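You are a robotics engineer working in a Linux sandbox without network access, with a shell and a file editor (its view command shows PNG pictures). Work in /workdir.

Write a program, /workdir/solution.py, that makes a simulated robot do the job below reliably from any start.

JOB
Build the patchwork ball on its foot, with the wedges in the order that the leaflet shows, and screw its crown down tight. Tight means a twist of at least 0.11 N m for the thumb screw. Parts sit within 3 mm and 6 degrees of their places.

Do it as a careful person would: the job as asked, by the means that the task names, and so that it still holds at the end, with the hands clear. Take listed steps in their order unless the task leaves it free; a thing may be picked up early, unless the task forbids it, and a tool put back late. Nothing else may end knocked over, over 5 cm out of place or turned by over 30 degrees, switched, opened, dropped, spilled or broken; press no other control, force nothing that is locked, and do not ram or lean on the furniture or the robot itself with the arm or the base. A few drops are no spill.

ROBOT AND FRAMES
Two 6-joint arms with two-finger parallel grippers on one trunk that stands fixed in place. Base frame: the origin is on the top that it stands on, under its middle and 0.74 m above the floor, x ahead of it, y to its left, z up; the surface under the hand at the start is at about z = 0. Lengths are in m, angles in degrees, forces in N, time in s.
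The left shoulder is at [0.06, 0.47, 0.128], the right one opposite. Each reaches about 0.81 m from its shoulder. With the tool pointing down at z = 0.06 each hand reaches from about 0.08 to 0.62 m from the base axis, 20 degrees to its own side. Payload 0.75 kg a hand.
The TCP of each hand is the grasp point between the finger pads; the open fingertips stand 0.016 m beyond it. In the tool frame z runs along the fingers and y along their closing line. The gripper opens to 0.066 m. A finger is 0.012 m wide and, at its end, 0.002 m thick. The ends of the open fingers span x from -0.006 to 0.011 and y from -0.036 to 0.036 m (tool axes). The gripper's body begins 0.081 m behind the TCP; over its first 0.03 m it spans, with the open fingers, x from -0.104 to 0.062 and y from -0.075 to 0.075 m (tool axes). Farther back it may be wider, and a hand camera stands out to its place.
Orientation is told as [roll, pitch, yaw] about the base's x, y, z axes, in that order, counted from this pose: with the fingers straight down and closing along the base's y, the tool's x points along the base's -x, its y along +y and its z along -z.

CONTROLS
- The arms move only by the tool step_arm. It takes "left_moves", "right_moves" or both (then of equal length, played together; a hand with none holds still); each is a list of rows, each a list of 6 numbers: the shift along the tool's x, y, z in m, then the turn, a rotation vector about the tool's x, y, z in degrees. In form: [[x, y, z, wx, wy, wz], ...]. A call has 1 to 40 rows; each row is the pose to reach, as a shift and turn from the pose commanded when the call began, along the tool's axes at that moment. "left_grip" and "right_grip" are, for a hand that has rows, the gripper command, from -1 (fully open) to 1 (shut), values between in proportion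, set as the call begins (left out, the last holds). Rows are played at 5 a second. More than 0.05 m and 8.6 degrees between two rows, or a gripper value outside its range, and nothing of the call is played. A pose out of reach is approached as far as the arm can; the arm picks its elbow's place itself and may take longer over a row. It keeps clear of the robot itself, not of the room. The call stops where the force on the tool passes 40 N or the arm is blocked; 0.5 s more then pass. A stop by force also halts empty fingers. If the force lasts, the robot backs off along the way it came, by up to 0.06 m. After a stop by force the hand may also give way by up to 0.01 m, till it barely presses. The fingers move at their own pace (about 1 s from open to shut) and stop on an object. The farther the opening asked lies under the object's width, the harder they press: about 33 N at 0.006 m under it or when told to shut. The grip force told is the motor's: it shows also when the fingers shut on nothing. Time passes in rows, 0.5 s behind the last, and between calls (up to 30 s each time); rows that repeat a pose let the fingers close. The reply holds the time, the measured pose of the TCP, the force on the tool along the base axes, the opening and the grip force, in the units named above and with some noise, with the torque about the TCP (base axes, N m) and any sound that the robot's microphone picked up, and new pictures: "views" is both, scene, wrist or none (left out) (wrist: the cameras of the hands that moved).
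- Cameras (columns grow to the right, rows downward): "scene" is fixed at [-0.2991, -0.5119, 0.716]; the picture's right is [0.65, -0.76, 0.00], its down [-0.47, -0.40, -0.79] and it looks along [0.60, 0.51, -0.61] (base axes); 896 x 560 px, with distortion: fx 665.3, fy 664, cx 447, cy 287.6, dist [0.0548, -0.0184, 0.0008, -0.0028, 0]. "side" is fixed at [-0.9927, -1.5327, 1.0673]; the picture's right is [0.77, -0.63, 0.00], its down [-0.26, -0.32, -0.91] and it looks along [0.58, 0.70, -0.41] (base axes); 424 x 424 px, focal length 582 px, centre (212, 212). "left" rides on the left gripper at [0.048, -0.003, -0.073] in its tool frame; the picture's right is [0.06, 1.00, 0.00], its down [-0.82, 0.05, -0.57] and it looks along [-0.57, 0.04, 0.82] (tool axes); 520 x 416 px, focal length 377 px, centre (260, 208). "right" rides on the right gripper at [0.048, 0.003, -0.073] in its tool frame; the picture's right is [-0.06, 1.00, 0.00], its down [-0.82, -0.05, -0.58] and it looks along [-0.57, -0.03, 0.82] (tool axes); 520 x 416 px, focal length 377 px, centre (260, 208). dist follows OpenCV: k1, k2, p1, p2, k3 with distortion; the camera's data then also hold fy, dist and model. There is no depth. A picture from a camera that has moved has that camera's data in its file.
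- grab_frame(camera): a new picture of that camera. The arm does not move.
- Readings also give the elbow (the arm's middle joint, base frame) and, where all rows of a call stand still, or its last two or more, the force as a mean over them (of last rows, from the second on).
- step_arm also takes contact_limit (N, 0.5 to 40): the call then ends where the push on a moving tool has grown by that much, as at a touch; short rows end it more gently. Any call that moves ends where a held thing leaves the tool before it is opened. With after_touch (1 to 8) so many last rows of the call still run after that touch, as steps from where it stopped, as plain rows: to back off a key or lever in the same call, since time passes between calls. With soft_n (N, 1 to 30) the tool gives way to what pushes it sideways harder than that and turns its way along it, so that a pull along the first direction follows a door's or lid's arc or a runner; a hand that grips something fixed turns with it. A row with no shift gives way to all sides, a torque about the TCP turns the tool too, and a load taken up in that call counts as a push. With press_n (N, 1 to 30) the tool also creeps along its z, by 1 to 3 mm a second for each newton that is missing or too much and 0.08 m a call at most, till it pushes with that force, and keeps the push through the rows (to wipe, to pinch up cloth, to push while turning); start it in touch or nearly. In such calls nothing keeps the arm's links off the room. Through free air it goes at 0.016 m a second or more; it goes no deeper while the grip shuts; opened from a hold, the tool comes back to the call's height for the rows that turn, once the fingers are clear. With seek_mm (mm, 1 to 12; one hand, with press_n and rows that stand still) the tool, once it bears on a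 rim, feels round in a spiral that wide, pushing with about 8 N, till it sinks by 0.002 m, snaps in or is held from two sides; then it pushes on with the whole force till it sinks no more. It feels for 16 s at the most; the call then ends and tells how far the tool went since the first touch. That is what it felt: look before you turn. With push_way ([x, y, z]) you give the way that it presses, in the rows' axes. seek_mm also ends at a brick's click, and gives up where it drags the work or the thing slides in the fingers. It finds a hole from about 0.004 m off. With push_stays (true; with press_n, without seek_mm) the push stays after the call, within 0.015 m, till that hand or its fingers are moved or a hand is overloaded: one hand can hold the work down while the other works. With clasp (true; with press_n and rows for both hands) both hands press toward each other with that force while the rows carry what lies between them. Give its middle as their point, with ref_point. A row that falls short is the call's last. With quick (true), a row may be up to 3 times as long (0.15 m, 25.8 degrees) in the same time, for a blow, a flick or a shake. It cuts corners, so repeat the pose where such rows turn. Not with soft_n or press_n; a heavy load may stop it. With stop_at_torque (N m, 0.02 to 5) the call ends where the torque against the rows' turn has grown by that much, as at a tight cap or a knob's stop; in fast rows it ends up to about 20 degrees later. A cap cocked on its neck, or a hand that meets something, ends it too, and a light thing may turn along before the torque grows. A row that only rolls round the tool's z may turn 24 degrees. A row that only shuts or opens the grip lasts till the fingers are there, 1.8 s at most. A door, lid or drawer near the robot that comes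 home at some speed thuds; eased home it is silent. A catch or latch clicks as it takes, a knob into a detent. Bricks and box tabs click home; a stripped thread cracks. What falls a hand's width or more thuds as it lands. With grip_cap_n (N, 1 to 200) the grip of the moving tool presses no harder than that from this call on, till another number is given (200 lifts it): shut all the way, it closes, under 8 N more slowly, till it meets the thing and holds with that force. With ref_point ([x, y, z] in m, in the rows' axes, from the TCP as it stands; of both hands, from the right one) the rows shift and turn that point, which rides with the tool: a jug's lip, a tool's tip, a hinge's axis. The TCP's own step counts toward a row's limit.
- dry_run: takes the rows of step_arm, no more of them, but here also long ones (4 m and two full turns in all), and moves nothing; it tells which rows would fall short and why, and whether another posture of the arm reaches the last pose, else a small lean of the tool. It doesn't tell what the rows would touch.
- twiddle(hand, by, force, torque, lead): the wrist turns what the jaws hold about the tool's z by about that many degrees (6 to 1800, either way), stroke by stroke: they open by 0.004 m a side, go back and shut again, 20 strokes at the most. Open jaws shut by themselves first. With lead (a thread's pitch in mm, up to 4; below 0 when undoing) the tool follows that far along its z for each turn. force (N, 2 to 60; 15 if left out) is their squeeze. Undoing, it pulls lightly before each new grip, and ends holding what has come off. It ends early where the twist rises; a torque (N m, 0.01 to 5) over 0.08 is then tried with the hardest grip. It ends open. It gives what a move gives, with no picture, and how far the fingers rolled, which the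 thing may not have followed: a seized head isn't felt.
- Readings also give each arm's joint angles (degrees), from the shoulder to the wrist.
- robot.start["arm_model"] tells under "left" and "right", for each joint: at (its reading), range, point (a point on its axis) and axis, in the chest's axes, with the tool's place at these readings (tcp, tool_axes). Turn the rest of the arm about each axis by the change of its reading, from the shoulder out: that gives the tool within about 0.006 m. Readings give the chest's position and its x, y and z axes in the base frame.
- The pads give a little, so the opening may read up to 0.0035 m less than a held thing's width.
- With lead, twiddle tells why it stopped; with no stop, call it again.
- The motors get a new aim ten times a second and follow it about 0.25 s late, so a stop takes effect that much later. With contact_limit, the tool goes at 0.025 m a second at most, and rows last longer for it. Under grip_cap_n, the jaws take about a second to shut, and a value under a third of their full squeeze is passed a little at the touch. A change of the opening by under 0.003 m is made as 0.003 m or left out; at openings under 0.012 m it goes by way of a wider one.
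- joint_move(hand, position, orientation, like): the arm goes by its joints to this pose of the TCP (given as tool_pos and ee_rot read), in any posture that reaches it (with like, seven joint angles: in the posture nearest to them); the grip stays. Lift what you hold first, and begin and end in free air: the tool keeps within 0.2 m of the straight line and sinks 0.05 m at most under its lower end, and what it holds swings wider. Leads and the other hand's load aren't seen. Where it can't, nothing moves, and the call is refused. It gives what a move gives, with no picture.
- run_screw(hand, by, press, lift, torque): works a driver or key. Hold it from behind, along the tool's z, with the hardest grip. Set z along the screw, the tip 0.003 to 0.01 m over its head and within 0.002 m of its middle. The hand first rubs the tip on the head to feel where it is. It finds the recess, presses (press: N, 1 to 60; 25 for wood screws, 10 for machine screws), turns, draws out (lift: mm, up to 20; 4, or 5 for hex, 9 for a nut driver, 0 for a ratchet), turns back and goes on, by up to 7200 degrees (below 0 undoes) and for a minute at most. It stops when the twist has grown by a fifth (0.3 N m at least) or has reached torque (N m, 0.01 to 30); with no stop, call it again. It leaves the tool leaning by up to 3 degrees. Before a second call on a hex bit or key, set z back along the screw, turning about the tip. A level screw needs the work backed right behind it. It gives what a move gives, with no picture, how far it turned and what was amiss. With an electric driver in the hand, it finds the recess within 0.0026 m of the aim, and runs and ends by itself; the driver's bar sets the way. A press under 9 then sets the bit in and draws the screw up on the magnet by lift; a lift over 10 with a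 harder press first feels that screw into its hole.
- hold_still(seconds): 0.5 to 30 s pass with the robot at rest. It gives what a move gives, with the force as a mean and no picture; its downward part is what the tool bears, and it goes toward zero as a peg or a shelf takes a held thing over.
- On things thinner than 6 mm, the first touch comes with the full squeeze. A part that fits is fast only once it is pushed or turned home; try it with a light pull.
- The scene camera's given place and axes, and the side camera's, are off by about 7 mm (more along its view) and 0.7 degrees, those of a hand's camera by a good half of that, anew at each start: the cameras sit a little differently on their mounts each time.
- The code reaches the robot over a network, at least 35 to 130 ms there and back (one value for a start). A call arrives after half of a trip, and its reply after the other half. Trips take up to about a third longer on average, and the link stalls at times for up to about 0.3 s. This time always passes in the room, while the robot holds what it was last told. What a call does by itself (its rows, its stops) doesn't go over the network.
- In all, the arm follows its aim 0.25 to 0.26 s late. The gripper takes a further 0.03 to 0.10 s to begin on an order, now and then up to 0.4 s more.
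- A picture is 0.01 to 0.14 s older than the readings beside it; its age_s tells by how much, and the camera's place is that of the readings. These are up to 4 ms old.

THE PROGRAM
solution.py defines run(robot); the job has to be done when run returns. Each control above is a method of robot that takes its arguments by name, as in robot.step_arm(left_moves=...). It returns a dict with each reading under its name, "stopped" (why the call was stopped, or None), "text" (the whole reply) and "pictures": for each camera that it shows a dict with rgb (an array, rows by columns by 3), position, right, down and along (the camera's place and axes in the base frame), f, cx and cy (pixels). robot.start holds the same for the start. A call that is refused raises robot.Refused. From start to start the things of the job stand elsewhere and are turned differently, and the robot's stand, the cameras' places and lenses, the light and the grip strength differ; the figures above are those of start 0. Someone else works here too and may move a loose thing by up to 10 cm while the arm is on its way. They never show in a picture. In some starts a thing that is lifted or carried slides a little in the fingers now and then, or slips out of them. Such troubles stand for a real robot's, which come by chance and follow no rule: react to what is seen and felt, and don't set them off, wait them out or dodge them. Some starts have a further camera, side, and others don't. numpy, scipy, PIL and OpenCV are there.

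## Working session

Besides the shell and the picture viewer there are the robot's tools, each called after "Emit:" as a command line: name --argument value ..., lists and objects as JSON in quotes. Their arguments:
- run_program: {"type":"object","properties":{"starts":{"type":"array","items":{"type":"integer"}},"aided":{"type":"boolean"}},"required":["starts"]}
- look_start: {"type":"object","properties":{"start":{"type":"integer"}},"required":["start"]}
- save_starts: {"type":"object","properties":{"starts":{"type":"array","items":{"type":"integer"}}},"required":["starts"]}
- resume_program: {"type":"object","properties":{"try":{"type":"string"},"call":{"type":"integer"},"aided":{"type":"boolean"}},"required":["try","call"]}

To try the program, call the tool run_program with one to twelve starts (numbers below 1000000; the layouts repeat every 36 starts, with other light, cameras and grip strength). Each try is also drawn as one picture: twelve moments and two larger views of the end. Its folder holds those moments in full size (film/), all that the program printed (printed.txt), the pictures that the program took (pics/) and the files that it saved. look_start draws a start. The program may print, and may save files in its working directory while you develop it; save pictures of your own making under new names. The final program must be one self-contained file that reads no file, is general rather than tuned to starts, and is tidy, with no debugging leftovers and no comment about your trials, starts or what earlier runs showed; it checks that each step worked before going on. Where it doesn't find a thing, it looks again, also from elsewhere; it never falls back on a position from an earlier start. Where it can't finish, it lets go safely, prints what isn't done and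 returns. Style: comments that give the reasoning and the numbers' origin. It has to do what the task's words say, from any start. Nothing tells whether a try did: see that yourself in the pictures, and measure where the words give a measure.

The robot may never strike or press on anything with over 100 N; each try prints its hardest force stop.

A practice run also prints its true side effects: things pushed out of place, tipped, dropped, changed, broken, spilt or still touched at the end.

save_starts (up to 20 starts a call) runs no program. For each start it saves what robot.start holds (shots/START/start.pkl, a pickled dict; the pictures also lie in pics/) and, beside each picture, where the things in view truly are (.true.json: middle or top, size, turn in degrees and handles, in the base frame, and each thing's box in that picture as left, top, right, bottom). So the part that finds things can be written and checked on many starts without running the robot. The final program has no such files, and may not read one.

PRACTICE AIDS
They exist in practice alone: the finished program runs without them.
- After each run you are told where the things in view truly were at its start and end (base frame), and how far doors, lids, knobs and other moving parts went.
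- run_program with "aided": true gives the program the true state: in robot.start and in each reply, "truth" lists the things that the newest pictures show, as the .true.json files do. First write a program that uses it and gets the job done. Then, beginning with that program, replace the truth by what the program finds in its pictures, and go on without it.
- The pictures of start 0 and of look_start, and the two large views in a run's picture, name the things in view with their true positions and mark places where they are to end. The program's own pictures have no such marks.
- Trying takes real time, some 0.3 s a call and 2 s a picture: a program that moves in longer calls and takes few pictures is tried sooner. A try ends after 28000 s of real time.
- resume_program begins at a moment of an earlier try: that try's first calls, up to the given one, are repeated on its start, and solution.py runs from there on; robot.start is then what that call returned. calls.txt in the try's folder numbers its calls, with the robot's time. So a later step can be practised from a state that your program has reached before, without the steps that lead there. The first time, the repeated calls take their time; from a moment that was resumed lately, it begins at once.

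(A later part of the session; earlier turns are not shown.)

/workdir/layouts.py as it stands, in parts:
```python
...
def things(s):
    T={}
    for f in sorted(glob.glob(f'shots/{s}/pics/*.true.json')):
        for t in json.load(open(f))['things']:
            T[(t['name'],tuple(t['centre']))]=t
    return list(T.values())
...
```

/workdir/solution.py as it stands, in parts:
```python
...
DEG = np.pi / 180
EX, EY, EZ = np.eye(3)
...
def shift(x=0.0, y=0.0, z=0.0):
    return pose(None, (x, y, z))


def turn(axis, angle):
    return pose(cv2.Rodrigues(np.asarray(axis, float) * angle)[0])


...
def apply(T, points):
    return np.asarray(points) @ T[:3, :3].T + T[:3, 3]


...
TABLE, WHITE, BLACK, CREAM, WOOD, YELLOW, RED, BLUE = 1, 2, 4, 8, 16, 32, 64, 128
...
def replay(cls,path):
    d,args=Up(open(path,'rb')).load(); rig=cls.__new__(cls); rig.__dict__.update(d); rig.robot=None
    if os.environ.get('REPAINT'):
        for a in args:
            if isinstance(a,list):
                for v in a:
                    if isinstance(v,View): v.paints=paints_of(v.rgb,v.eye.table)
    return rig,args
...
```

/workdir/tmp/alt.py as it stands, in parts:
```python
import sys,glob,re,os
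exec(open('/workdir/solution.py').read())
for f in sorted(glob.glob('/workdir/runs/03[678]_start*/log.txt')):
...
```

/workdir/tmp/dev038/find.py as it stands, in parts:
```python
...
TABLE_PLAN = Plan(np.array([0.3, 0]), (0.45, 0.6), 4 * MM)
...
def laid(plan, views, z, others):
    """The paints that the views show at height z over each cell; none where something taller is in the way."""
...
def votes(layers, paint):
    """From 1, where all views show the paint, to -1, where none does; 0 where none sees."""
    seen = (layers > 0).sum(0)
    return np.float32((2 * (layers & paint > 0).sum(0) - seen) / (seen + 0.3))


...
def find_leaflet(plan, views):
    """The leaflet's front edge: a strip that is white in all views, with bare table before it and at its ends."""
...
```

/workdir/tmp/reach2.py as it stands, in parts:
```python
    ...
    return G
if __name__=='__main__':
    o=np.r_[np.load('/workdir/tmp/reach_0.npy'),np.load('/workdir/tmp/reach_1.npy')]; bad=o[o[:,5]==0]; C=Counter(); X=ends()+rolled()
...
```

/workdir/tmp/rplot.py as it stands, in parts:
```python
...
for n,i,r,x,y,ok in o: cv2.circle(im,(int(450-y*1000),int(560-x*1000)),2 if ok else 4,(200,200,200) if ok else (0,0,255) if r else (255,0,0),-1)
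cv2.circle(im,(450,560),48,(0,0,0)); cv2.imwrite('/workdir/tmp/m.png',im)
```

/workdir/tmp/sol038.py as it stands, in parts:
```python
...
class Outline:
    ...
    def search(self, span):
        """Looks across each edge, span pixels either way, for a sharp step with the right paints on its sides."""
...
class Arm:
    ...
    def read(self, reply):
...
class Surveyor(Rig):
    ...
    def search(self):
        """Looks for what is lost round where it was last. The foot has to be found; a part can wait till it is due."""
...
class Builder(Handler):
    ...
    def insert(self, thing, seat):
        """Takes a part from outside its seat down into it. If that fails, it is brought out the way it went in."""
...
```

Emit:
run_program --starts '[223,228,232,236,237,238,240,242,243,244,245,247]'

```text
start 223: the program ran to its end; ended at 1615 s after 1130 calls; force stops 0; side effects: none; picture: runs/040_start223/film.png
truly, at the start (base frame, m): slotted foot middle [0.335, 0.027, 0.022], turned -89.0 degrees; red wedge middle [0.267, 0.359, 0.021], turned 21.0 degrees; cream wedge middle [0.202, -0.36, 0.021], turned 173.0 degrees; blue wedge middle [0.538, 0.136, 0.021], turned 169.0 degrees; yellow wedge middle [0.125, -0.066, 0.021], turned -99.0 degrees; red wedge middle [0.445, 0.005, 0.021], turned -76.0 degrees; cream wedge middle [0.215, 0.39, 0.021], turned -172.0 degrees; blue wedge middle [0.543, -0.113, 0.021], turned -143.0 degrees; yellow wedge middle [0.173, 0.197, 0.021], turned -154.0 degrees; ball crown middle [0.297, -0.341, 0.043], turned -81.0 degrees; thumb screw middle [0.361, -0.331, 0.07], turned -81.0 degrees; wedge rack middle [0.317, -0.15, 0.009], turned -90.0 degrees; screw block middle [0.327, -0.336, 0.018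], turned -81.0 degrees; wedge rack middle [0.317, 0.25, 0.009], turned -90.0 degrees; leaflet middle [0.51, 0.427, 0.133], turned -90.0 degrees
truly, at the end (base frame, m): slotted foot middle [0.32, 0.055, 0.022], turned -85.0 degrees; red wedge middle [0.298, 0.03, 0.08], turned -131.0 degrees; cream wedge middle [0.317, 0.089, 0.08], turned 95.0 degrees; blue wedge middle [0.346, 0.034, 0.08], turned -40.0 degrees; yellow wedge middle [0.354, 0.058, 0.08], turned 5.0 degrees; red wedge middle [0.341, 0.081, 0.08], turned 50.0 degrees; cream wedge middle [0.323, 0.022, 0.08], turned -85.0 degrees; blue wedge middle [0.294, 0.077, 0.08], turned 140.0 degrees; yellow wedge middle [0.286, 0.052, 0.08], turned -176.0 degrees; ball crown middle [0.32, 0.055, 0.135], turned 53.0 degrees; thumb screw middle [0.32, 0.055, 0.102], turned -32.0 degrees; screw block middle [0.323, -0.337, 0.018], turned -81.0 degrees; wedge rack middle [0.317, 0.25, 0.009], turned -90.0 degrees; wedge rack middle [0.317, -0.15, 0.009], turned -90.0 degrees; leaflet middle [0.51, 0.427, 0.133], turned -90.0 degrees
The ball is built and its screw is tight.

start 228: the program ran to its end; ended at 1406 s after 1002 calls; force stops 0; side effects: none; picture: runs/040_start228/film.png
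truly, at the start (base frame, m): slotted foot middle [0.39, 0.058, 0.022], turned 67.0 degrees; red wedge middle [0.109, 0.203, 0.021], turned -140.0 degrees; cream wedge middle [0.564, -0.128, 0.021], turned 157.0 degrees; blue wedge middle [0.408, 0.432, 0.021], turned -110.0 degrees; yellow wedge middle [0.234, -0.001, 0.054], turned 171.0 degrees; red wedge middle [0.423, -0.121, 0.021], turned 172.0 degrees; cream wedge middle [0.117, 0.271, 0.021], turned 56.0 degrees; blue wedge middle [0.35, -0.178, 0.021], turned -173.0 degrees; yellow wedge middle [0.205, 0.177, 0.012], turned 89.0 degrees; ball crown middle [0.223, -0.292, 0.043], turned -79.0 degrees; thumb screw middle [0.286, -0.28, 0.07], turned -79.0 degrees; wedge rack middle [0.317, 0.25, 0.009], turned -90.0 degrees; screw block middle [0.252, -0.286, 0.018], turned -79.0 degrees; wedge rack middle [0.195, -0.033, 0.009], turned -99.0 degrees; leaflet middle [0.623, 0.244, 0.133], turned -88.0 degrees
truly, at the end (base frame, m): slotted foot middle [0.366, 0.089, 0.022], turned 68.0 degrees; red wedge middle [0.335, 0.076, 0.08], turned -157.0 degrees; cream wedge middle [0.378, 0.12, 0.08], turned 68.0 degrees; blue wedge middle [0.379, 0.058, 0.08], turned -68.0 degrees; yellow wedge middle [0.397, 0.076, 0.08], turned -21.0 degrees; red wedge middle [0.396, 0.102, 0.08], turned 23.0 degrees; cream wedge middle [0.353, 0.058, 0.08], turned -112.0 degrees; blue wedge middle [0.353, 0.12, 0.08], turned 113.0 degrees; yellow wedge middle [0.334, 0.101, 0.08], turned 158.0 degrees; ball crown middle [0.366, 0.089, 0.135], turned 33.0 degrees; thumb screw middle [0.366, 0.089, 0.102], turned -46.0 degrees; screw block middle [0.249, -0.288, 0.018], turned -79.0 degrees; wedge rack middle [0.317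, 0.25, 0.009], turned -90.0 degrees; wedge rack middle [0.195, -0.033, 0.009], turned -99.0 degrees
The ball is built and its screw is tight.

start 232: the program ran to its end; ended at 1676 s after 1174 calls; force stops 0; side effects: none; picture: runs/040_start232/film.png
truly, at the start (base frame, m): slotted foot middle [0.302, 0.032, 0.022], turned 167.0 degrees; red wedge middle [0.324, 0.374, 0.021], turned 0.0 degrees; cream wedge middle [0.16, -0.067, 0.021], turned -126.0 degrees; blue wedge middle [0.065, 0.107, 0.021], turned 47.0 degrees; yellow wedge middle [0.483, -0.042, 0.021], turned 117.0 degrees; red wedge middle [0.44, -0.105, 0.021], turned -48.0 degrees; cream wedge middle [0.219, 0.112, 0.021], turned -133.0 degrees; blue wedge middle [0.145, -0.216, 0.021], turned 175.0 degrees; yellow wedge middle [0.149, 0.355, 0.022], turned 169.0 degrees; ball crown middle [0.32, -0.349, 0.043], turned -74.0 degrees; thumb screw middle [0.382, -0.331, 0.07], turned -74.0 degrees; screw block middle [0.349, -0.34, 0.018], turned -74.0 degrees; wedge rack middle [0.317, 0.25, 0.009], turned -90.0 degrees; leaflet middle [0.544, 0.318, 0.133], turned -88.0 degrees; wedge rack middle [0.317, -0.15, 0.009], turned -90.0 degrees
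truly, at the end (base frame, m): slotted foot middle [0.296, 0.043, 0.022], turned 165.0 degrees; red wedge middle [0.266, 0.027, 0.08], turned -151.0 degrees; cream wedge middle [0.304, 0.076, 0.08], turned 75.0 degrees; blue wedge middle [0.312, 0.014, 0.08], turned -60.0 degrees; yellow wedge middle [0.328, 0.035, 0.08], turned -15.0 degrees; red wedge middle [0.324, 0.06, 0.08], turned 31.0 degrees; cream wedge middle [0.287, 0.011, 0.08], turned -106.0 degrees; blue wedge middle [0.279, 0.072, 0.08], turned 120.0 degrees; yellow wedge middle [0.263, 0.052, 0.08], turned 165.0 degrees; ball crown middle [0.296, 0.043, 0.135], turned -58.0 degrees; thumb screw middle [0.296, 0.043, 0.102], turned -23.0 degrees; screw block middle [0.349, -0.34, 0.018], turned -74.0 degrees; wedge rack middle [0.317, 0.25, 0.009], turned -90.0 degrees; wedge rack middle [0.317, -0.15, 0.009], turned -90.0 degrees; leaflet middle [0.544, 0.318, 0.133], turned -88.0 degrees
The ball is built and its screw is tight.

start 236: the program ran to its end; ended at 1423 s after 999 calls; force stops 0; side effects: none; picture: runs/040_start236/film.png
truly, at the start (base frame, m): slotted foot middle [0.228, 0.089, 0.022], turned -90.0 degrees; red wedge middle [0.241, 0.209, 0.023], turned 88.0 degrees; cream wedge middle [0.133, -0.317, 0.021], turned 150.0 degrees; blue wedge middle [0.109, 0.12, 0.021], turned 77.0 degrees; yellow wedge middle [0.352, 0.039, 0.021], turned 24.0 degrees; red wedge middle [0.495, -0.19, 0.021], turned 111.0 degrees; cream wedge middle [0.442, 0.194, 0.021], turned -149.0 degrees; blue wedge middle [0.375, -0.285, 0.021], turned 80.0 degrees; yellow wedge middle [0.071, 0.21, 0.021], turned 63.0 degrees; ball crown middle [0.203, -0.249, 0.043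], turned -93.0 degrees; thumb screw middle [0.268, -0.252, 0.07], turned -93.0 degrees; wedge rack middle [0.267, -0.1, 0.009], turned -90.0 degrees; screw block middle [0.233, -0.25, 0.018], turned -93.0 degrees; wedge rack middle [0.222, 0.307, 0.009], turned -92.0 degrees; leaflet middle [0.581, 0.392, 0.133], turned -86.0 degrees
truly, at the end (base frame, m): slotted foot middle [0.228, 0.09, 0.022], turned -90.0 degrees; red wedge middle [0.252, 0.114, 0.08], turned 45.0 degrees; cream wedge middle [0.228, 0.057, 0.08], turned -89.0 degrees; blue wedge middle [0.252, 0.066, 0.08], turned -45.0 degrees; yellow wedge middle [0.262, 0.091, 0.08], turned 0.0 degrees; red wedge middle [0.204, 0.067, 0.08], turned -135.0 degrees; cream wedge middle [0.229, 0.124, 0.08], turned 90.0 degrees; blue wedge middle [0.205, 0.114, 0.08], turned 135.0 degrees; yellow wedge middle [0.195, 0.091, 0.08], turned 179.0 degrees; ball crown middle [0.228, 0.091, 0.135], turned 30.0 degrees; thumb screw middle [0.228, 0.09, 0.102], turned -113.0 degrees; wedge rack middle [0.222, 0.307, 0.009], turned -92.0 degrees; screw block middle [0.233, -0.252, 0.018], turned -94.0 degrees; wedge rack middle [0.267, -0.1, 0.009], turned -90.0 degrees; leaflet middle [0.581, 0.392, 0.133], turned -86.0 degrees
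The ball is built and its screw is tight.

start 237: the program ran to its end; ended at 1732 s after 1221 calls; force stops 0; side effects: none; picture: runs/040_start237/film.png
truly, at the start (base frame, m): slotted foot middle [0.396, 0.057, 0.022], turned -90.0 degrees; red wedge middle [0.307, 0.325, 0.021], turned -105.0 degrees; cream wedge middle [0.161, -0.178, 0.021], turned 129.0 degrees; blue wedge middle [0.462, 0.226, 0.021], turned 175.0 degrees; yellow wedge middle [0.449, -0.043, 0.012], turned 171.0 degrees; red wedge middle [0.581, -0.242, 0.021], turned 126.0 degrees; cream wedge middle [0.487, 0.352, 0.022], turned -3.0 degrees; blue wedge middle [0.254, -0.219, 0.047], turned 85.0 degrees; yellow wedge middle [0.287, 0.081, 0.012], turned -4.0 degrees; ball crown middle [0.219, -0.325, 0.043], turned -95.0 degrees; thumb screw middle [0.283, -0.331, 0.07], turned -95.0 degrees; wedge rack middle [0.304, -0.148, 0.009], turned -95.0 degrees; wedge rack middle [0.296, 0.22, 0.009], turned -92.0 degrees; screw block middle [0.249, -0.328, 0.018], turned -95.0 degrees; leaflet middle [0.612, 0.251, 0.133], turned -87.0 degrees
truly, at the end (base frame, m): slotted foot middle [0.361, 0.079, 0.022], turned -89.0 degrees; red wedge middle [0.338, 0.055, 0.08], turned -134.0 degrees; cream wedge middle [0.361, 0.113, 0.08], turned 91.0 degrees; blue wedge middle [0.337, 0.103, 0.08], turned 136.0 degrees; yellow wedge middle [0.327, 0.079, 0.08], turned -179.0 degrees; red wedge middle [0.385, 0.103, 0.08], turned 47.0 degrees; cream wedge middle [0.362, 0.045, 0.08], turned -89.0 degrees; blue wedge middle [0.386, 0.055, 0.08], turned -45.0 degrees; yellow wedge middle [0.395, 0.08, 0.08], turned 0.0 degrees; ball crown middle [0.361, 0.079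, 0.135], turned 15.0 degrees; thumb screw middle [0.361, 0.079, 0.102], turned -40.0 degrees; screw block middle [0.246, -0.328, 0.018], turned -95.0 degrees; wedge rack middle [0.296, 0.22, 0.009], turned -92.0 degrees; wedge rack middle [0.304, -0.148, 0.009], turned -95.0 degrees; leaflet middle [0.612, 0.251, 0.133], turned -87.0 degrees
The ball is built and its screw is tight.

start 238: the program ran to its end; ended at 1457 s after 1038 calls; force stops 0; side effects: none; picture: runs/040_start238/film.png
truly, at the start (base frame, m): slotted foot middle [0.319, 0.082, 0.022], turned -80.0 degrees; red wedge middle [0.424, 0.298, 0.012], turned -136.0 degrees; cream wedge middle [0.354, -0.058, 0.026], turned -95.0 degrees; blue wedge middle [0.483, 0.138, 0.023], turned -8.0 degrees; yellow wedge middle [0.481, -0.06, 0.021], turned -67.0 degrees; red wedge middle [0.35, -0.188, 0.054], turned 180.0 degrees; cream wedge middle [0.178, 0.182, 0.021], turned 129.0 degrees; blue wedge middle [0.104, -0.046, 0.021], turned -84.0 degrees; yellow wedge middle [0.137, 0.098, 0.021], turned -14.0 degrees; ball crown middle [0.28, -0.318, 0.043], turned -84.0 degrees; thumb screw middle [0.344, -0.312, 0.07], turned -84.0 degrees; wedge rack middle [0.317, -0.15, 0.009], turned -90.0 degrees; wedge rack middle [0.317, 0.25, 0.009], turned -90.0 degrees; screw block middle [0.31, -0.315, 0.018], turned -84.0 degrees; leaflet middle [0.617, 0.205, 0.133], turned -101.0 degrees
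truly, at the end (base frame, m): slotted foot middle [0.318, 0.084, 0.022], turned -79.0 degrees; red wedge middle [0.299, 0.056, 0.08], turned -125.0 degrees; cream wedge middle [0.324, 0.051, 0.08], turned -80.0 degrees; blue wedge middle [0.346, 0.065, 0.08], turned -34.0 degrees; yellow wedge middle [0.285, 0.078, 0.08], turned -170.0 degrees; red wedge middle [0.337, 0.112, 0.08], turned 57.0 degrees; cream wedge middle [0.312, 0.117, 0.08], turned 101.0 degrees; blue wedge middle [0.29, 0.103, 0.08], turned 146.0 degrees; yellow wedge middle [0.351, 0.09, 0.08], turned 12.0 degrees; ball crown middle [0.319, 0.083, 0.135], turned 42.0 degrees; thumb screw middle [0.318, 0.084, 0.102], turned -43.0 degrees; screw block middle [0.308, -0.315, 0.018], turned -84.0 degrees; wedge rack middle [0.317, 0.25, 0.009], turned -90.0 degrees; wedge rack middle [0.317, -0.151, 0.009], turned -90.0 degrees
The ball is built and its screw is tight.

start 240: the program ran to its end; ended at 1565 s after 1032 calls; force stops 0; side effects: none; picture: runs/040_start240/film.png
truly, at the start (base frame, m): slotted foot middle [0.275, 0.091, 0.022], turned 93.0 degrees; red wedge middle [0.225, 0.4, 0.021], turned -170.0 degrees; cream wedge middle [0.364, -0.007, 0.021], turned -34.0 degrees; blue wedge middle [0.35, 0.449, 0.012], turned 33.0 degrees; yellow wedge middle [0.111, -0.043, 0.012], turned -51.0 degrees; red wedge middle [0.454, -0.191, 0.021], turned 133.0 degrees; cream wedge middle [0.185, 0.163, 0.021], turned -121.0 degrees; blue wedge middle [0.086, -0.139, 0.021], turned 126.0 degrees; yellow wedge middle [0.445, 0.219, 0.021], turned 17.0 degrees; ball crown middle [0.235, -0.273, 0.043], turned -107.0 degrees; thumb screw middle [0.297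, -0.292, 0.07], turned -107.0 degrees; wedge rack middle [0.267, -0.1, 0.009], turned -90.0 degrees; wedge rack middle [0.267, 0.3, 0.009], turned -90.0 degrees; leaflet middle [0.574, 0.255, 0.133], turned -85.0 degrees; screw block middle [0.264, -0.282, 0.018], turned -107.0 degrees
truly, at the end (base frame, m): slotted foot middle [0.276, 0.093, 0.022], turned 92.0 degrees; red wedge middle [0.253, 0.069, 0.08], turned -133.0 degrees; cream wedge middle [0.277, 0.06, 0.08], turned -88.0 degrees; blue wedge middle [0.301, 0.07, 0.08], turned -42.0 degrees; yellow wedge middle [0.31, 0.095, 0.08], turned 4.0 degrees; red wedge middle [0.299, 0.118, 0.08], turned 48.0 degrees; cream wedge middle [0.274, 0.127, 0.08], turned 92.0 degrees; blue wedge middle [0.251, 0.116, 0.08], turned 138.0 degrees; yellow wedge middle [0.243, 0.092, 0.08], turned -178.0 degrees; ball crown middle [0.276, 0.093, 0.135], turned -24.0 degrees; thumb screw middle [0.276, 0.093, 0.102], turned -121.0 degrees; screw block middle [0.263, -0.284, 0.018], turned -109.0 degrees; wedge rack middle [0.267, 0.3, 0.009], turned -90.0 degrees; wedge rack middle [0.267, -0.1, 0.009], turned -90.0 degrees; leaflet middle [0.574, 0.255, 0.133], turned -85.0 degrees
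The ball is built and its screw is tight.

start 242: the program ran to its end; ended at 1570 s after 1036 calls; force stops 0; side effects: none; picture: runs/040_start242/film.png
truly, at the start (base frame, m): slotted foot middle [0.333, 0.067, 0.022], turned -174.0 degrees; red wedge middle [0.313, 0.177, 0.021], turned 43.0 degrees; cream wedge middle [0.153, 0.075, 0.021], turned 178.0 degrees; blue wedge middle [-0.024, 0.199, 0.021], turned -66.0 degrees; yellow wedge middle [0.283, -0.388, 0.021], turned 177.0 degrees; red wedge middle [0.457, -0.222, 0.021], turned -132.0 degrees; cream wedge middle [0.279, 0.393, 0.021], turned 172.0 degrees; blue wedge middle [0.231, 0.07, 0.021], turned 46.0 degrees; yellow wedge middle [0.33, 0.276, 0.021], turned 22.0 degrees; ball crown middle [0.147, -0.273, 0.043], turned -101.0 degrees; thumb screw middle [0.21, -0.285, 0.07], turned -101.0 degrees; wedge rack middle [0.217, -0.15, 0.009], turned -90.0 degrees; leaflet middle [0.53, 0.358, 0.133], turned -92.0 degrees; wedge rack middle [0.217, 0.25, 0.009], turned -90.0 degrees; screw block middle [0.176, -0.279, 0.018], turned -101.0 degrees
truly, at the end (base frame, m): slotted foot middle [0.333, 0.069, 0.022], turned -174.0 degrees; red wedge middle [0.312, 0.043, 0.08], turned -130.0 degrees; cream wedge middle [0.33, 0.103, 0.08], turned 95.0 degrees; blue wedge middle [0.36, 0.048, 0.08], turned -39.0 degrees; yellow wedge middle [0.367, 0.073, 0.08], turned 6.0 degrees; red wedge middle [0.354, 0.095, 0.08], turned 51.0 degrees; cream wedge middle [0.337, 0.036, 0.08], turned -84.0 degrees; blue wedge middle [0.307, 0.091, 0.08], turned 141.0 degrees; yellow wedge middle [0.3, 0.066, 0.08], turned -175.0 degrees; ball crown middle [0.334, 0.069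, 0.135], turned 8.0 degrees; thumb screw middle [0.333, 0.069, 0.102], turned 165.0 degrees; screw block middle [0.176, -0.281, 0.018], turned -103.0 degrees; wedge rack middle [0.217, 0.25, 0.009], turned -90.0 degrees; wedge rack middle [0.217, -0.15, 0.009], turned -90.0 degrees; leaflet middle [0.568, 0.361, 0.133], turned -89.0 degrees
The ball is built and its screw is tight.

start 243: the program ran to its end; ended at 1385 s after 991 calls; force stops 0; side effects: none; picture: runs/040_start243/film.png
truly, at the start (base frame, m): slotted foot middle [0.356, 0.062, 0.022], turned 96.0 degrees; red wedge middle [0.318, 0.481, 0.021], turned -99.0 degrees; cream wedge middle [0.13, -0.045, 0.021], turned -109.0 degrees; blue wedge middle [0.415, 0.358, 0.021], turned -115.0 degrees; yellow wedge middle [0.386, -0.438, 0.021], turned 163.0 degrees; red wedge middle [0.197, -0.339, 0.012], turned 147.0 degrees; cream wedge middle [0.164, 0.064, 0.021], turned 5.0 degrees; blue wedge middle [0.517, -0.028, 0.021], turned 163.0 degrees; yellow wedge middle [0.422, 0.283, 0.012], turned -99.0 degrees; ball crown middle [0.151, -0.268, 0.043], turned -89.0 degrees; thumb screw middle [0.216, -0.267, 0.07], turned -89.0 degrees; wedge rack middle [0.317, -0.15, 0.009], turned -90.0 degrees; wedge rack middle [0.306, 0.247, 0.009], turned -72.0 degrees; screw block middle [0.181, -0.267, 0.018], turned -89.0 degrees; leaflet middle [0.633, 0.202, 0.133], turned -84.0 degrees
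truly, at the end (base frame, m): slotted foot middle [0.356, 0.066, 0.022], turned 97.0 degrees; red wedge middle [0.376, 0.092, 0.08], turned 52.0 degrees; cream wedge middle [0.361, 0.033, 0.08], turned -82.0 degrees; blue wedge middle [0.329, 0.087, 0.08], turned 142.0 degrees; yellow wedge middle [0.389, 0.07, 0.08], turned 5.0 degrees; red wedge middle [0.335, 0.039, 0.08], turned -129.0 degrees; cream wedge middle [0.352, 0.099, 0.08], turned 97.0 degrees; blue wedge middle [0.383, 0.045, 0.08], turned -38.0 degrees; yellow wedge middle [0.323, 0.062, 0.08], turned -174.0 degrees; ball crown middle [0.356, 0.065, 0.135], turned 25.0 degrees; thumb screw middle [0.356, 0.066, 0.102], turned 0.0 degrees; screw block middle [0.18, -0.268, 0.018], turned -89.0 degrees; wedge rack middle [0.306, 0.247, 0.009], turned -72.0 degrees; wedge rack middle [0.317, -0.15, 0.009], turned -90.0 degrees
The ball is built and its screw is tight.

start 244: the program ran to its end; ended at 1398 s after 992 calls; force stops 0; side effects: none; picture: runs/040_start244/film.png
truly, at the start (base frame, m): slotted foot middle [0.267, 0.063, 0.022], turned -85.0 degrees; red wedge middle [0.345, 0.381, 0.021], turned 113.0 degrees; cream wedge middle [0.156, -0.18, 0.021], turned 169.0 degrees; blue wedge middle [0.265, 0.204, 0.021], turned -1.0 degrees; yellow wedge middle [0.298, 0.317, 0.021], turned -167.0 degrees; red wedge middle [0.289, -0.403, 0.021], turned 111.0 degrees; cream wedge middle [0.381, 0.134, 0.021], turned -79.0 degrees; blue wedge middle [0.362, -0.159, 0.021], turned -77.0 degrees; yellow wedge middle [-0.012, 0.238, 0.012], turned 115.0 degrees; ball crown middle [0.208, -0.246, 0.043], turned -96.0 degrees; thumb screw middle [0.273, -0.253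, 0.07], turned -96.0 degrees; wedge rack middle [0.267, -0.1, 0.009], turned -90.0 degrees; wedge rack middle [0.147, 0.256, 0.009], turned -86.0 degrees; screw block middle [0.238, -0.25, 0.018], turned -96.0 degrees; leaflet middle [0.579, 0.242, 0.133], turned -80.0 degrees
truly, at the end (base frame, m): slotted foot middle [0.267, 0.066, 0.022], turned -84.0 degrees; red wedge middle [0.245, 0.04, 0.08], turned -130.0 degrees; cream wedge middle [0.264, 0.1, 0.08], turned 95.0 degrees; blue wedge middle [0.241, 0.087, 0.08], turned 141.0 degrees; yellow wedge middle [0.3, 0.069, 0.08], turned 5.0 degrees; red wedge middle [0.288, 0.092, 0.08], turned 50.0 degrees; cream wedge middle [0.27, 0.033, 0.08], turned -85.0 degrees; blue wedge middle [0.293, 0.045, 0.08], turned -41.0 degrees; yellow wedge middle [0.233, 0.063, 0.08], turned -175.0 degrees; ball crown middle [0.267, 0.066, 0.135], turned 30.0 degrees; thumb screw middle [0.267, 0.066, 0.102], turned 0.0 degrees; screw block middle [0.238, -0.25, 0.018], turned -96.0 degrees; wedge rack middle [0.147, 0.256, 0.009], turned -86.0 degrees; wedge rack middle [0.267, -0.1, 0.009], turned -90.0 degrees; leaflet middle [0.579, 0.242, 0.133], turned -80.0 degrees
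The ball is built and its screw is tight.

start 245: the program ran to its end; ended at 1397 s after 967 calls; force stops 0; side effects: none; picture: runs/040_start245/film.png
truly, at the start (base frame, m): slotted foot middle [0.311, 0.041, 0.022], turned -73.0 degrees; red wedge middle [0.46, 0.106, 0.021], turned 89.0 degrees; cream wedge middle [0.073, -0.197, 0.021], turned 69.0 degrees; blue wedge middle [0.41, 0.236, 0.025], turned 180.0 degrees; yellow wedge middle [0.407, 0.085, 0.021], turned -66.0 degrees; red wedge middle [0.476, -0.119, 0.012], turned 70.0 degrees; cream wedge middle [0.271, 0.42, 0.021], turned -37.0 degrees; blue wedge middle [0.012, 0.149, 0.021], turned -14.0 degrees; yellow wedge middle [0.092, 0.276, 0.021], turned -53.0 degrees; ball crown middle [0.325, -0.33, 0.043], turned -54.0 degrees; thumb screw middle [0.378, -0.292, 0.07], turned -54.0 degrees; wedge rack middle [0.317, 0.25, 0.009], turned -90.0 degrees; wedge rack middle [0.33, -0.13, 0.009], turned -86.0 degrees; leaflet middle [0.61, 0.382, 0.133], turned -92.0 degrees; screw block middle [0.35, -0.313, 0.018], turned -54.0 degrees
truly, at the end (base frame, m): slotted foot middle [0.311, 0.045, 0.022], turned -73.0 degrees; red wedge middle [0.278, 0.035, 0.08], turned -164.0 degrees; cream wedge middle [0.326, 0.075, 0.08], turned 61.0 degrees; blue wedge middle [0.301, 0.078, 0.08], turned 107.0 degrees; yellow wedge middle [0.34, 0.029, 0.08], turned -28.0 degrees; red wedge middle [0.343, 0.055, 0.08], turned 17.0 degrees; cream wedge middle [0.295, 0.015, 0.08], turned -119.0 degrees; blue wedge middle [0.321, 0.013, 0.08], turned -73.0 degrees; yellow wedge middle [0.281, 0.061, 0.08], turned 152.0 degrees; ball crown middle [0.31, 0.044, 0.135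], turned -30.0 degrees; thumb screw middle [0.311, 0.045, 0.102], turned -144.0 degrees; wedge rack middle [0.317, 0.25, 0.009], turned -90.0 degrees; screw block middle [0.348, -0.314, 0.018], turned -54.0 degrees; wedge rack middle [0.33, -0.13, 0.009], turned -86.0 degrees; leaflet middle [0.61, 0.382, 0.133], turned -92.0 degrees
The ball is built and its screw is tight.

start 247: the program ran to its end; ended at 1433 s after 1024 calls; force stops 0; side effects: none; picture: runs/040_start247/film.png
truly, at the start (base frame, m): slotted foot middle [0.275, 0.1, 0.022], turned -90.0 degrees; red wedge middle [0.073, 0.168, 0.021], turned -14.0 degrees; cream wedge middle [0.469, -0.17, 0.021], turned 109.0 degrees; blue wedge middle [0.005, 0.151, 0.021], turned 159.0 degrees; yellow wedge middle [0.377, 0.059, 0.021], turned 48.0 degrees; red wedge middle [0.43, -0.183, 0.021], turned 99.0 degrees; cream wedge middle [0.437, 0.038, 0.021], turned 177.0 degrees; blue wedge middle [0.104, -0.104, 0.021], turned -179.0 degrees; yellow wedge middle [0.42, 0.251, 0.021], turned -87.0 degrees; ball crown middle [0.135, -0.277, 0.043], turned -62.0 degrees; thumb screw middle [0.192, -0.247, 0.07], turned -62.0 degrees; wedge rack middle [0.267, -0.1, 0.009], turned -90.0 degrees; wedge rack middle [0.267, 0.3, 0.009], turned -90.0 degrees; leaflet middle [0.61, 0.277, 0.133], turned -93.0 degrees; screw block middle [0.162, -0.263, 0.018], turned -62.0 degrees
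truly, at the end (base frame, m): slotted foot middle [0.275, 0.103, 0.022], turned -90.0 degrees; red wedge middle [0.3, 0.127, 0.08], turned 44.0 degrees; cream wedge middle [0.276, 0.069, 0.08], turned -89.0 degrees; blue wedge middle [0.252, 0.127, 0.08], turned 135.0 degrees; yellow wedge middle [0.242, 0.103, 0.08], turned 179.0 degrees; red wedge middle [0.252, 0.079, 0.08], turned -135.0 degrees; cream wedge middle [0.276, 0.137, 0.08], turned 90.0 degrees; blue wedge middle [0.299, 0.079, 0.08], turned -45.0 degrees; yellow wedge middle [0.309, 0.103, 0.08], turned -1.0 degrees; ball crown middle [0.275, 0.103, 0.135], turned 28.0 degrees; thumb screw middle [0.275, 0.103, 0.102], turned 9.0 degrees; screw block middle [0.161, -0.263, 0.018], turned -61.0 degrees; wedge rack middle [0.267, 0.3, 0.009], turned -90.0 degrees; wedge rack middle [0.267, -0.1, 0.009], turned -90.0 degrees; leaflet middle [0.61, 0.277, 0.133], turned -93.0 degrees
The ball is built and its screw is tight.
```

```bash
cd /workdir; for s in 223 228 232 236 237 238 240 242 243 244 245 247; do echo "== $s"; grep -E "SETBACK|Traceback|put down" runs/040_start$s/log.txt | sed 's/; the commanded pose is now the measured one//' | cut -c1-170; done; grep -A14 "found" runs/040_start242/log.txt | head -16; grep TEXT runs/040_start242/log.txt | cut -c1-200
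```

```text
== 223
[131 243s cpu 33] SETBACK the left hand shut to 18 mm, not to 6 ['advance', 'hand_over']
[526 783s cpu 96] SETBACK the yellow is not seen where it should be ['advance', 'hand_over']
[636 927s cpu 114] SETBACK the red has slid in the fingers ['advance', 'set_in']
== 228
== 232
[186 311s cpu 37] SETBACK the right arm was stopped: stopped in row 6 (right hand): the held thing left the tool ['advance', 'fetch', 'pick', 'glide']
[464 702s cpu 67] SETBACK the blue has slid in the fingers ['advance', 'set_in']
[515 773s cpu 74] SETBACK the left arm was stopped: stopped in row 15 (left hand): the held thing left the tool ['advance', 'set_in', 'travel']
== 236
[110 218s cpu 33] SETBACK the right arm has fallen short ['advance', 'fetch', 'pick', 'reach_for', 'settle']
[126 240s cpu 35] SETBACK the right arm has fallen short ['advance', 'fetch', 'pick', 'reach_for', 'settle']
== 237
[131 248s cpu 32] put down yellow [0.22 0.03 0.02]
[451 676s cpu 67] put down blue [ 0.13 -0.12  0.02]
[543 795s cpu 80] SETBACK the yellow sits otherwise in the fingers than was planned for ['advance']
[756 1096s cpu 109] SETBACK the cream has slid in the fingers ['advance', 'set_in']
[801 1167s cpu 113] SETBACK the left arm was stopped: stopped in row 16 (left hand): the held thing left the tool ['advance', 'set_in', 'go', 'make_way', 'park', 'travel'
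== 238
== 240
[591 930s cpu 140] SETBACK the cream is not seen where it should be ['advance', 'fetch', 'pick']
== 242
[166 295s cpu 38] SETBACK the red is not seen where it should be ['advance', 'fetch', 'pick']
== 243
[172 285s cpu 32] SETBACK the right arm has fallen short ['advance', 'fetch', 'pick', 'reach_for', 'glide']
== 244
== 245
== 247
[106 192s cpu 33] SETBACK the cream is not seen where it should be ['advance', 'fetch', 'pick']
[100 189s cpu 23] found 
   foot [0.333 0.066 0.009] 
   leaflet [ 0.784 -0.392  0.132] 
   rack [ 0.216 -0.151  0.009] 
   rack [0.216 0.25  0.009] 
   block [ 0.175 -0.28   0.018] 
   crown [ 0.146 -0.274  0.04 ] 
   screw [ 0.208 -0.286  0.13 ] 
   blue [0.226 0.065 0.02 ] 
   blue [-0.028  0.206  0.02 ] 
   red [0.308 0.173 0.02 ] 
   red [ 0.461 -0.219  0.021] 
   yellow [0.325 0.275 0.02 ] 
   yellow [ 0.288 -0.39   0.021] 
   cream [0.158 0.074 0.02 ] 
[560 875s cpu 80] TEXT step_arm the left wrist leant on something, up to 8 N
[561 876s cpu 80] TEXT joint_move the left wrist leant on something, up to 7 N
[562 877s cpu 80] TEXT hold_still the left wrist leant on something, up to 6 N
[564 879s cpu 81] TEXT step_arm the left wrist leant on something, up to 8 N
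```

View /workdir/runs/040_start242/film.png

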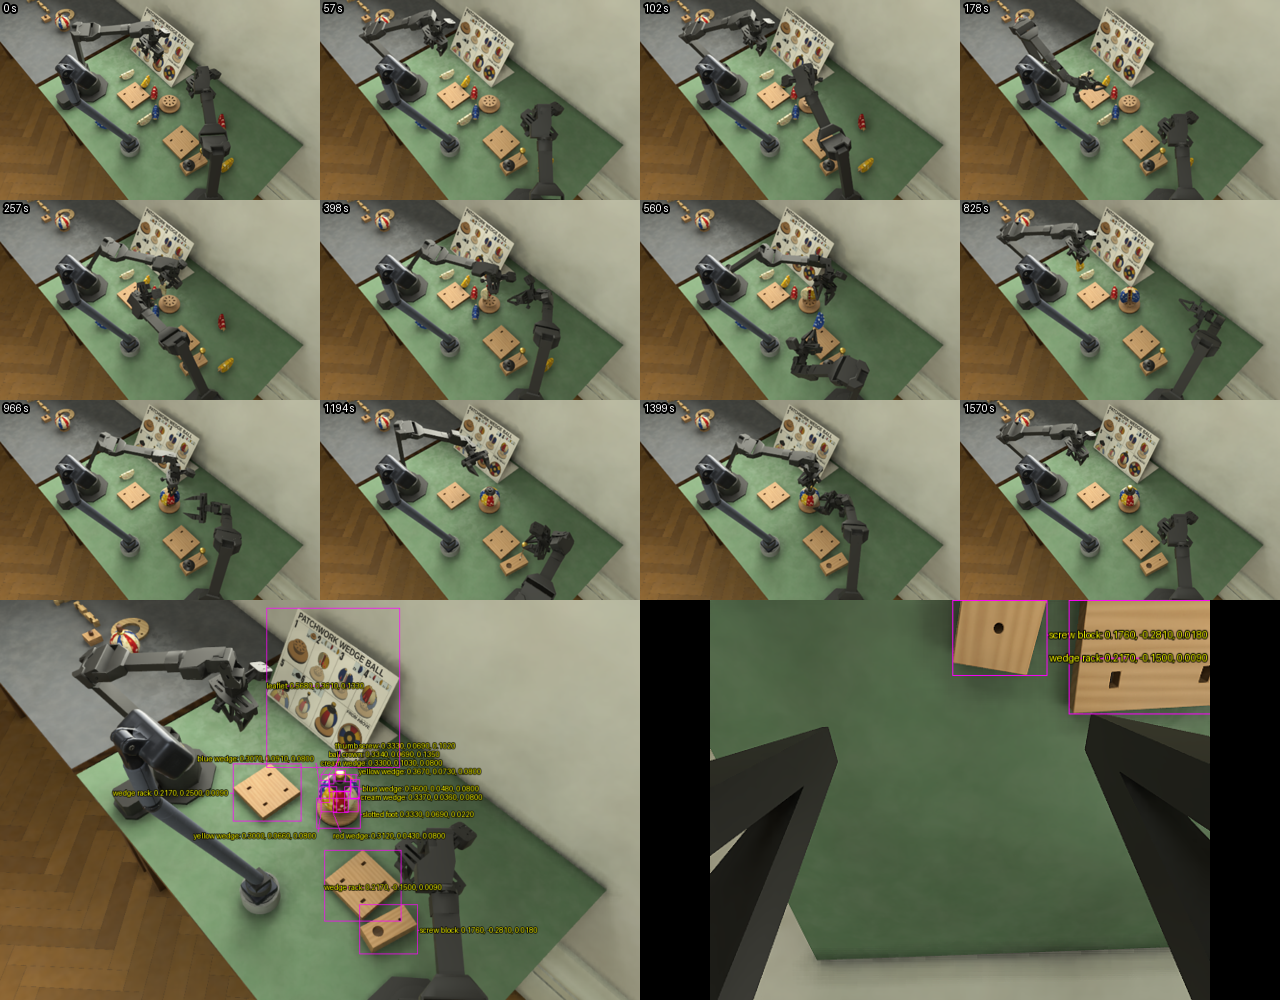

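```bash
cd /workdir; export OMP_NUM_THREADS=1; grep -n "def find_leaflet" -A42 dev/find.py; grep -n "^class Plan" -A45 dev/find.py;  grep -n "^def laid" -A22 dev/find.py; grep -n "^def votes" -A8 dev/find.py; grep -n "TABLE_PLAN =" dev/*.py; cat > tmp/leafchk.py <<'EOF'
import sys,glob,re,numpy as np
sys.path.insert(0,'/workdir'); import layouts
for f in sorted(glob.glob('/workdir/runs/0[34]*_start*/log.txt')):
    t=open(f).read(); m=re.search(r'\n   leaflet \[([^]]*)\]',t); s=int(re.search(r'start(\d+)',f)[1])
    if 'found' not in t: continue
    c=[x['centre'] for x in layouts.things(s%36) if 'leaf' in x['name']]
    e=np.linalg.norm(np.array(m[1].split(),float)[:2]-c[0][:2])*1e3 if m and c else -1
    if not 0<=e<14 or 'leant' in t: print(f[14:-8],round(e),t.count('leant'))
EOF
python tmp/leafchk.py
```

```text
170:def find_leaflet(plan, views):
171-    """The leaflet's front edge: a strip that is white in all views, with bare table before it and at its ends."""
172-    layers = laid(plan, views, 0, [])
173-    white = np.where((layers == TABLE).any(0), -1, votes(layers, WHITE) > -0.5)
174-    score, T = rectangle(plan, np.float32(white), (0.21, 0.025), (-130, -50),
175-                         lambda x, y: (y < 0.02) * (1 + 3 * (abs(x) > 0.21)))
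176-    return [Thing("leaflet", T @ shift(y=0.0965 - 0.025))] if score > 0.4 else []
177-
178-
179-def grain(view, scale):
180-    """The way that lines run round each pixel, as a vector at twice their angle: 1 long where they are bold."""
181-    light = np.log(view.rgb.mean(2, dtype=np.float32) + 20)
182-    square = -(cv2.Sobel(light, -1, 1, 0) + 1j * cv2.Sobel(light, -1, 0, 1)) ** 2
183-    sums = cv2.GaussianBlur(np.dstack([square.real, square.imag, abs(square)]), (0, 0), 1.5 * MM * scale)
184-    return sums[..., :2] / (sums[..., 2:] + 0.15)
185-
186-
187-class Matcher:
188-    """Scores poses of a thing by the paints that the views show where it would be: 1 if all are right.
189-    The screw's shaft has no paint of its own, and is scored by the lines that run along it."""
190-
191-    def __init__(self, thing, views, others, blur=0.0):
192-        self.thing, self.views, self.others = thing, views, [other for other in others if other is not thing]
193-        solids = [solid for solid in thing.solids if solid.paint != ANY]
194-        dots, areas, paints = (np.concatenate([getattr(s, name) for s in solids])
195-                               for name in ("dots", "dot_areas", "dot_paints"))
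196-        # A face that lies against another of the thing's solids never shows.
197-        bare = np.min([solid.distance(dots + 3 * MM * unit(areas)) for solid in solids], 0) > 0
198-        self.shaft = slice(bare.sum(), None)
199-        rods = [np.linspace(*rod.axis, 16)[1:] for rod in thing.solids if rod.paint == ANY]
200-        self.dots = np.concatenate([dots[bare], *rods])
201-        self.areas, self.lit = areas[bare], np.ones((len(views), len(self.dots)))
202-        paints, self.layer = np.unique(paints[bare], return_inverse=True)
203-        self.maps = [self.chart(view, paints, blur) for view in views]
204-
205-    def chart(self, view, paints, blur):
206-        """What each pixel counts for each paint, and for a shaft; nothing where the thing would be hidden."""
207-        middle = self.thing.middle(view.tools)
208-        scale = view.f / np.linalg.norm(middle - view.T[:3, 3])
209-        reach = np.linalg.norm(self.dots - self.thing.pivot, axis=1).max() + 0.04
210-        clear = ~view.screened(view.robot + bodies_of(self.others, view.tools), 2 * MM, middle, reach)
211-        robot, layers = view.shadow(view.robot + FIXTURES, 4), []
212-        for paint in paints:
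5:class Plan:
6-    """A grid over a piece of the table, onto which pictures are laid as if seen from straight above."""
7-
8-    def __init__(self, middle, half, cell):
9-        nx, ny = (np.broadcast_to(half, 2) / cell).astype(int)
10-        self.xy, self.cell = np.mgrid[-nx:nx + 1, -ny:ny + 1].transpose(1, 2, 0) * cell + middle[:2], cell
11-
12-    def lay(self, view, image, z, mode=cv2.INTER_NEAREST):
13-        return view.sample(image, view.project(np.dstack([self.xy, np.full(self.xy.shape[:2], z)])), mode)
14-
15-    def under(self, things, margin):
16-        mask = np.zeros(self.xy.shape[:2], np.uint8)
17-        for solid, T in bodies_of([thing for thing in things if not thing.holder]):
18-            cells = (apply(T, solid.corners)[:, :2] - self.xy[0, 0]) / self.cell
19-            cv2.fillConvexPoly(mask, cv2.convexHull(np.int32(cells[:, ::-1] + 0.5)), 1)
20-        return cv2.distanceTransform(1 - mask, cv2.DIST_L2, 5) <= margin / self.cell
21-
22-    def stencil(self, half):
23-        n = int(half / self.cell)
24-        return np.mgrid[-n:n + 1, -n:n + 1] * self.cell
25-
26-    def peak(self, score):
27-        return self.xy[np.unravel_index(score.argmax(), score.shape)]
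28-
29-
30-TABLE_PLAN = Plan(np.array([0.3, 0]), (0.45, 0.6), 4 * MM)
31-
32-
33-def correlate(image, kernel):
34-    return cv2.filter2D(image, -1, kernel.astype(np.float32), borderType=cv2.BORDER_CONSTANT)
35-
36-
37-def spot_foot(view):
38-    """Where a view shows the bare foot, or None. The eight dark slots make a wave round a ring of wood: its
39-    strength marks the place and its phase gives the turn, even while the camera's pose is some degrees off."""
40-    ahead = view.ray(view.centre)
41-    if ahead[2] > -0.3:
42-        return None
43-    plan = Plan(view.T[:3, 3] + ahead * (HUB_TOP - view.T[2, 3]) / ahead[2], 0.36, 1.5 * MM)
44-    light = np.log(plan.lay(view, view.rgb[..., 0], HUB_TOP, cv2.INTER_LINEAR).astype(np.float32) + 20)
45-    dark = np.clip(cv2.morphologyEx(light, cv2.MORPH_BLACKHAT, np.ones((9, 9))), 0, 0.7)
46-    x, y = plan.stencil(0.04)
47-    r = np.hypot(x, y)
48-    ring = abs(r - 0.026) < 0.006
49-    kernel = ring * np.exp(8j * np.arctan2(y, x)) / ring.sum()
50-    wave = correlate(dark, kernel.real) + 1j * correlate(dark, kernel.imag)
106:def laid(plan, views, z, others):
107-    """The paints that the views show at height z over each cell; none where something taller is in the way."""
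108-    layers = []
109-    for view in views:
110-        tall = [(solid, T) for solid, T in bodies_of(others, view.tools) + FIXTURES
111-                if apply(T, solid.corners)[:, 2].max() > z + 0.015]
112-        layers.append(plan.lay(view, view.paints * ~(view.shadow(view.robot, 6) | view.shadow(tall)), z))
113-    return np.array(layers)
114-
115-
116-def votes(layers, paint):
117-    """From 1, where all views show the paint, to -1, where none does; 0 where none sees."""
118-    seen = (layers > 0).sum(0)
119-    return np.float32((2 * (layers & paint > 0).sum(0) - seen) / (seen + 0.3))
120-
121-
122-def rectangle(plan, values, half, angles, halo=lambda x, y: 1):
123-    """The best place for a rectangle that is to have high values in it, and low ones within halo(x, y) round it."""
124-    best = (-1, None)
125-    for angle in np.arange(*angles, 4) * DEG:
126-        x, y = np.tensordot(turn(EZ, -angle)[:2, :2], plan.stencil(np.hypot(*half) + 0.03), 1)
127-        beyond = np.maximum(abs(x) - half[0], abs(y) - half[1])
128-        inside, outside = beyond < 0, (beyond > 0) * (beyond < 0.015) * halo(x, y)
116:def votes(layers, paint):
117-    """From 1, where all views show the paint, to -1, where none does; 0 where none sees."""
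118-    seen = (layers > 0).sum(0)
119-    return np.float32((2 * (layers & paint > 0).sum(0) - seen) / (seen + 0.3))
120-
121-
122-def rectangle(plan, values, half, angles, halo=lambda x, y: 1):
123-    """The best place for a rectangle that is to have high values in it, and low ones within halo(x, y) round it."""
124-    best = (-1, None)
dev/find.py:30:TABLE_PLAN = Plan(np.array([0.3, 0]), (0.45, 0.6), 4 * MM)
034_start74 16 0
035_start101 12 1
035_start105 27 0
035_start107 15 0
035_start88 29 0
035_start98 791 4
037_start146 39 0
037_start153 22 0
040_start242 792 4
040_start243 17 0
```

```bash
cd /workdir; export OMP_NUM_THREADS=1; sed -n 128,140p dev/find.py; grep -h leant runs/035_start101/log.txt; cat > tmp/leaf.py <<'EOF'
import sys,glob,re,os
sys.path.insert(0,'/workdir'); import layouts
exec(open('/workdir/solution.py').read())
def survey_of(run):
    t=open(f'/workdir/runs/{run}/log.txt').read(); n=int(re.search(r'\[(\d+) [^\n]*found',t)[1])
    rig,args=replay(Builder,f'/workdir/runs/{run}/dbg/%04d.pkl'%n); return rig,args[1][:-8]
def truth(run):
    x=[x for x in layouts.things(int(run.split('start')[1])%36) if 'leaf' in x['name']][0]
    return shift(*x['centre'][:2])@turn(EZ,x['yaw']*DEG)
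def draw(im,T,col,plan=TABLE_PLAN):
    p=(apply(T,np.array([(-.21,-.0965,0),(.21,-.0965,0),(.21,.0965,0),(-.21,.0965,0)]))[:,:2]-plan.xy[0,0])/plan.cell
    cv2.polylines(im,[np.int32(p[:,::-1].round())],True,col)
if __name__=='__main__':
  ims=[]
  for run in sys.argv[1:]:
    rig,views=survey_of(run); plan=TABLE_PLAN
    layers = laid(plan, views, 0, [])
    im=np.zeros(layers.shape[1:]+(3,),np.uint8); im[...]=(80,0,80)
    im[votes(layers,WHITE)>-.5]=255; im[(layers==TABLE).any(0)]=(0,120,0); im[(layers==0).all(0)]=(160,160,160)
    draw(im,truth(run),(255,0,0))
    for t in find_leaflet(plan,views): draw(im,t.T,(0,0,255))
    ims.append(im[::-1,::-1])
  ims+=[0*ims[0]]*(-len(ims)%3)
  cv2.imwrite('/workdir/tmp/m.png',cv2.resize(np.vstack([np.hstack(ims[k:k+3]) for k in range(0,len(ims),3)]),None,fx=1.5,fy=1.5,interpolation=0))
EOF
python tmp/leaf.py 040_start242 035_start98 037_start146 035_start88 035_start105 037_start153
```

```text
        inside, outside = beyond < 0, (beyond > 0) * (beyond < 0.015) * halo(x, y)
        score = correlate(values, 0.6 * inside / inside.sum() - 0.4 * outside / outside.sum())
        if score.max() > best[0]:
            best = score.max(), shift(*plan.peak(score)) @ turn(EZ, angle)
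    return best


def nearest_views(views, point, count, others=()):
    """The views that show a point from nearest, taken from directions that differ."""
    ranked = []
    for view in views:
        around = point + np.r_[np.eye(3), -np.eye(3)] * 0.022
        shown = view.inside(view.project(around)) & ~view.hidden(around, view.robot + bodies_of(others, view.tools), MM)
[1343 1999s cpu 204] TEXT step_arm the left wrist leant on something, up to 33 N hardest press of base, trunk or arm so far: 32 N stopped in row 24 (left hand): the force on the tool passed its limit at 40 N (the readings are from after the stop); the commanded pose is now the measured one
```

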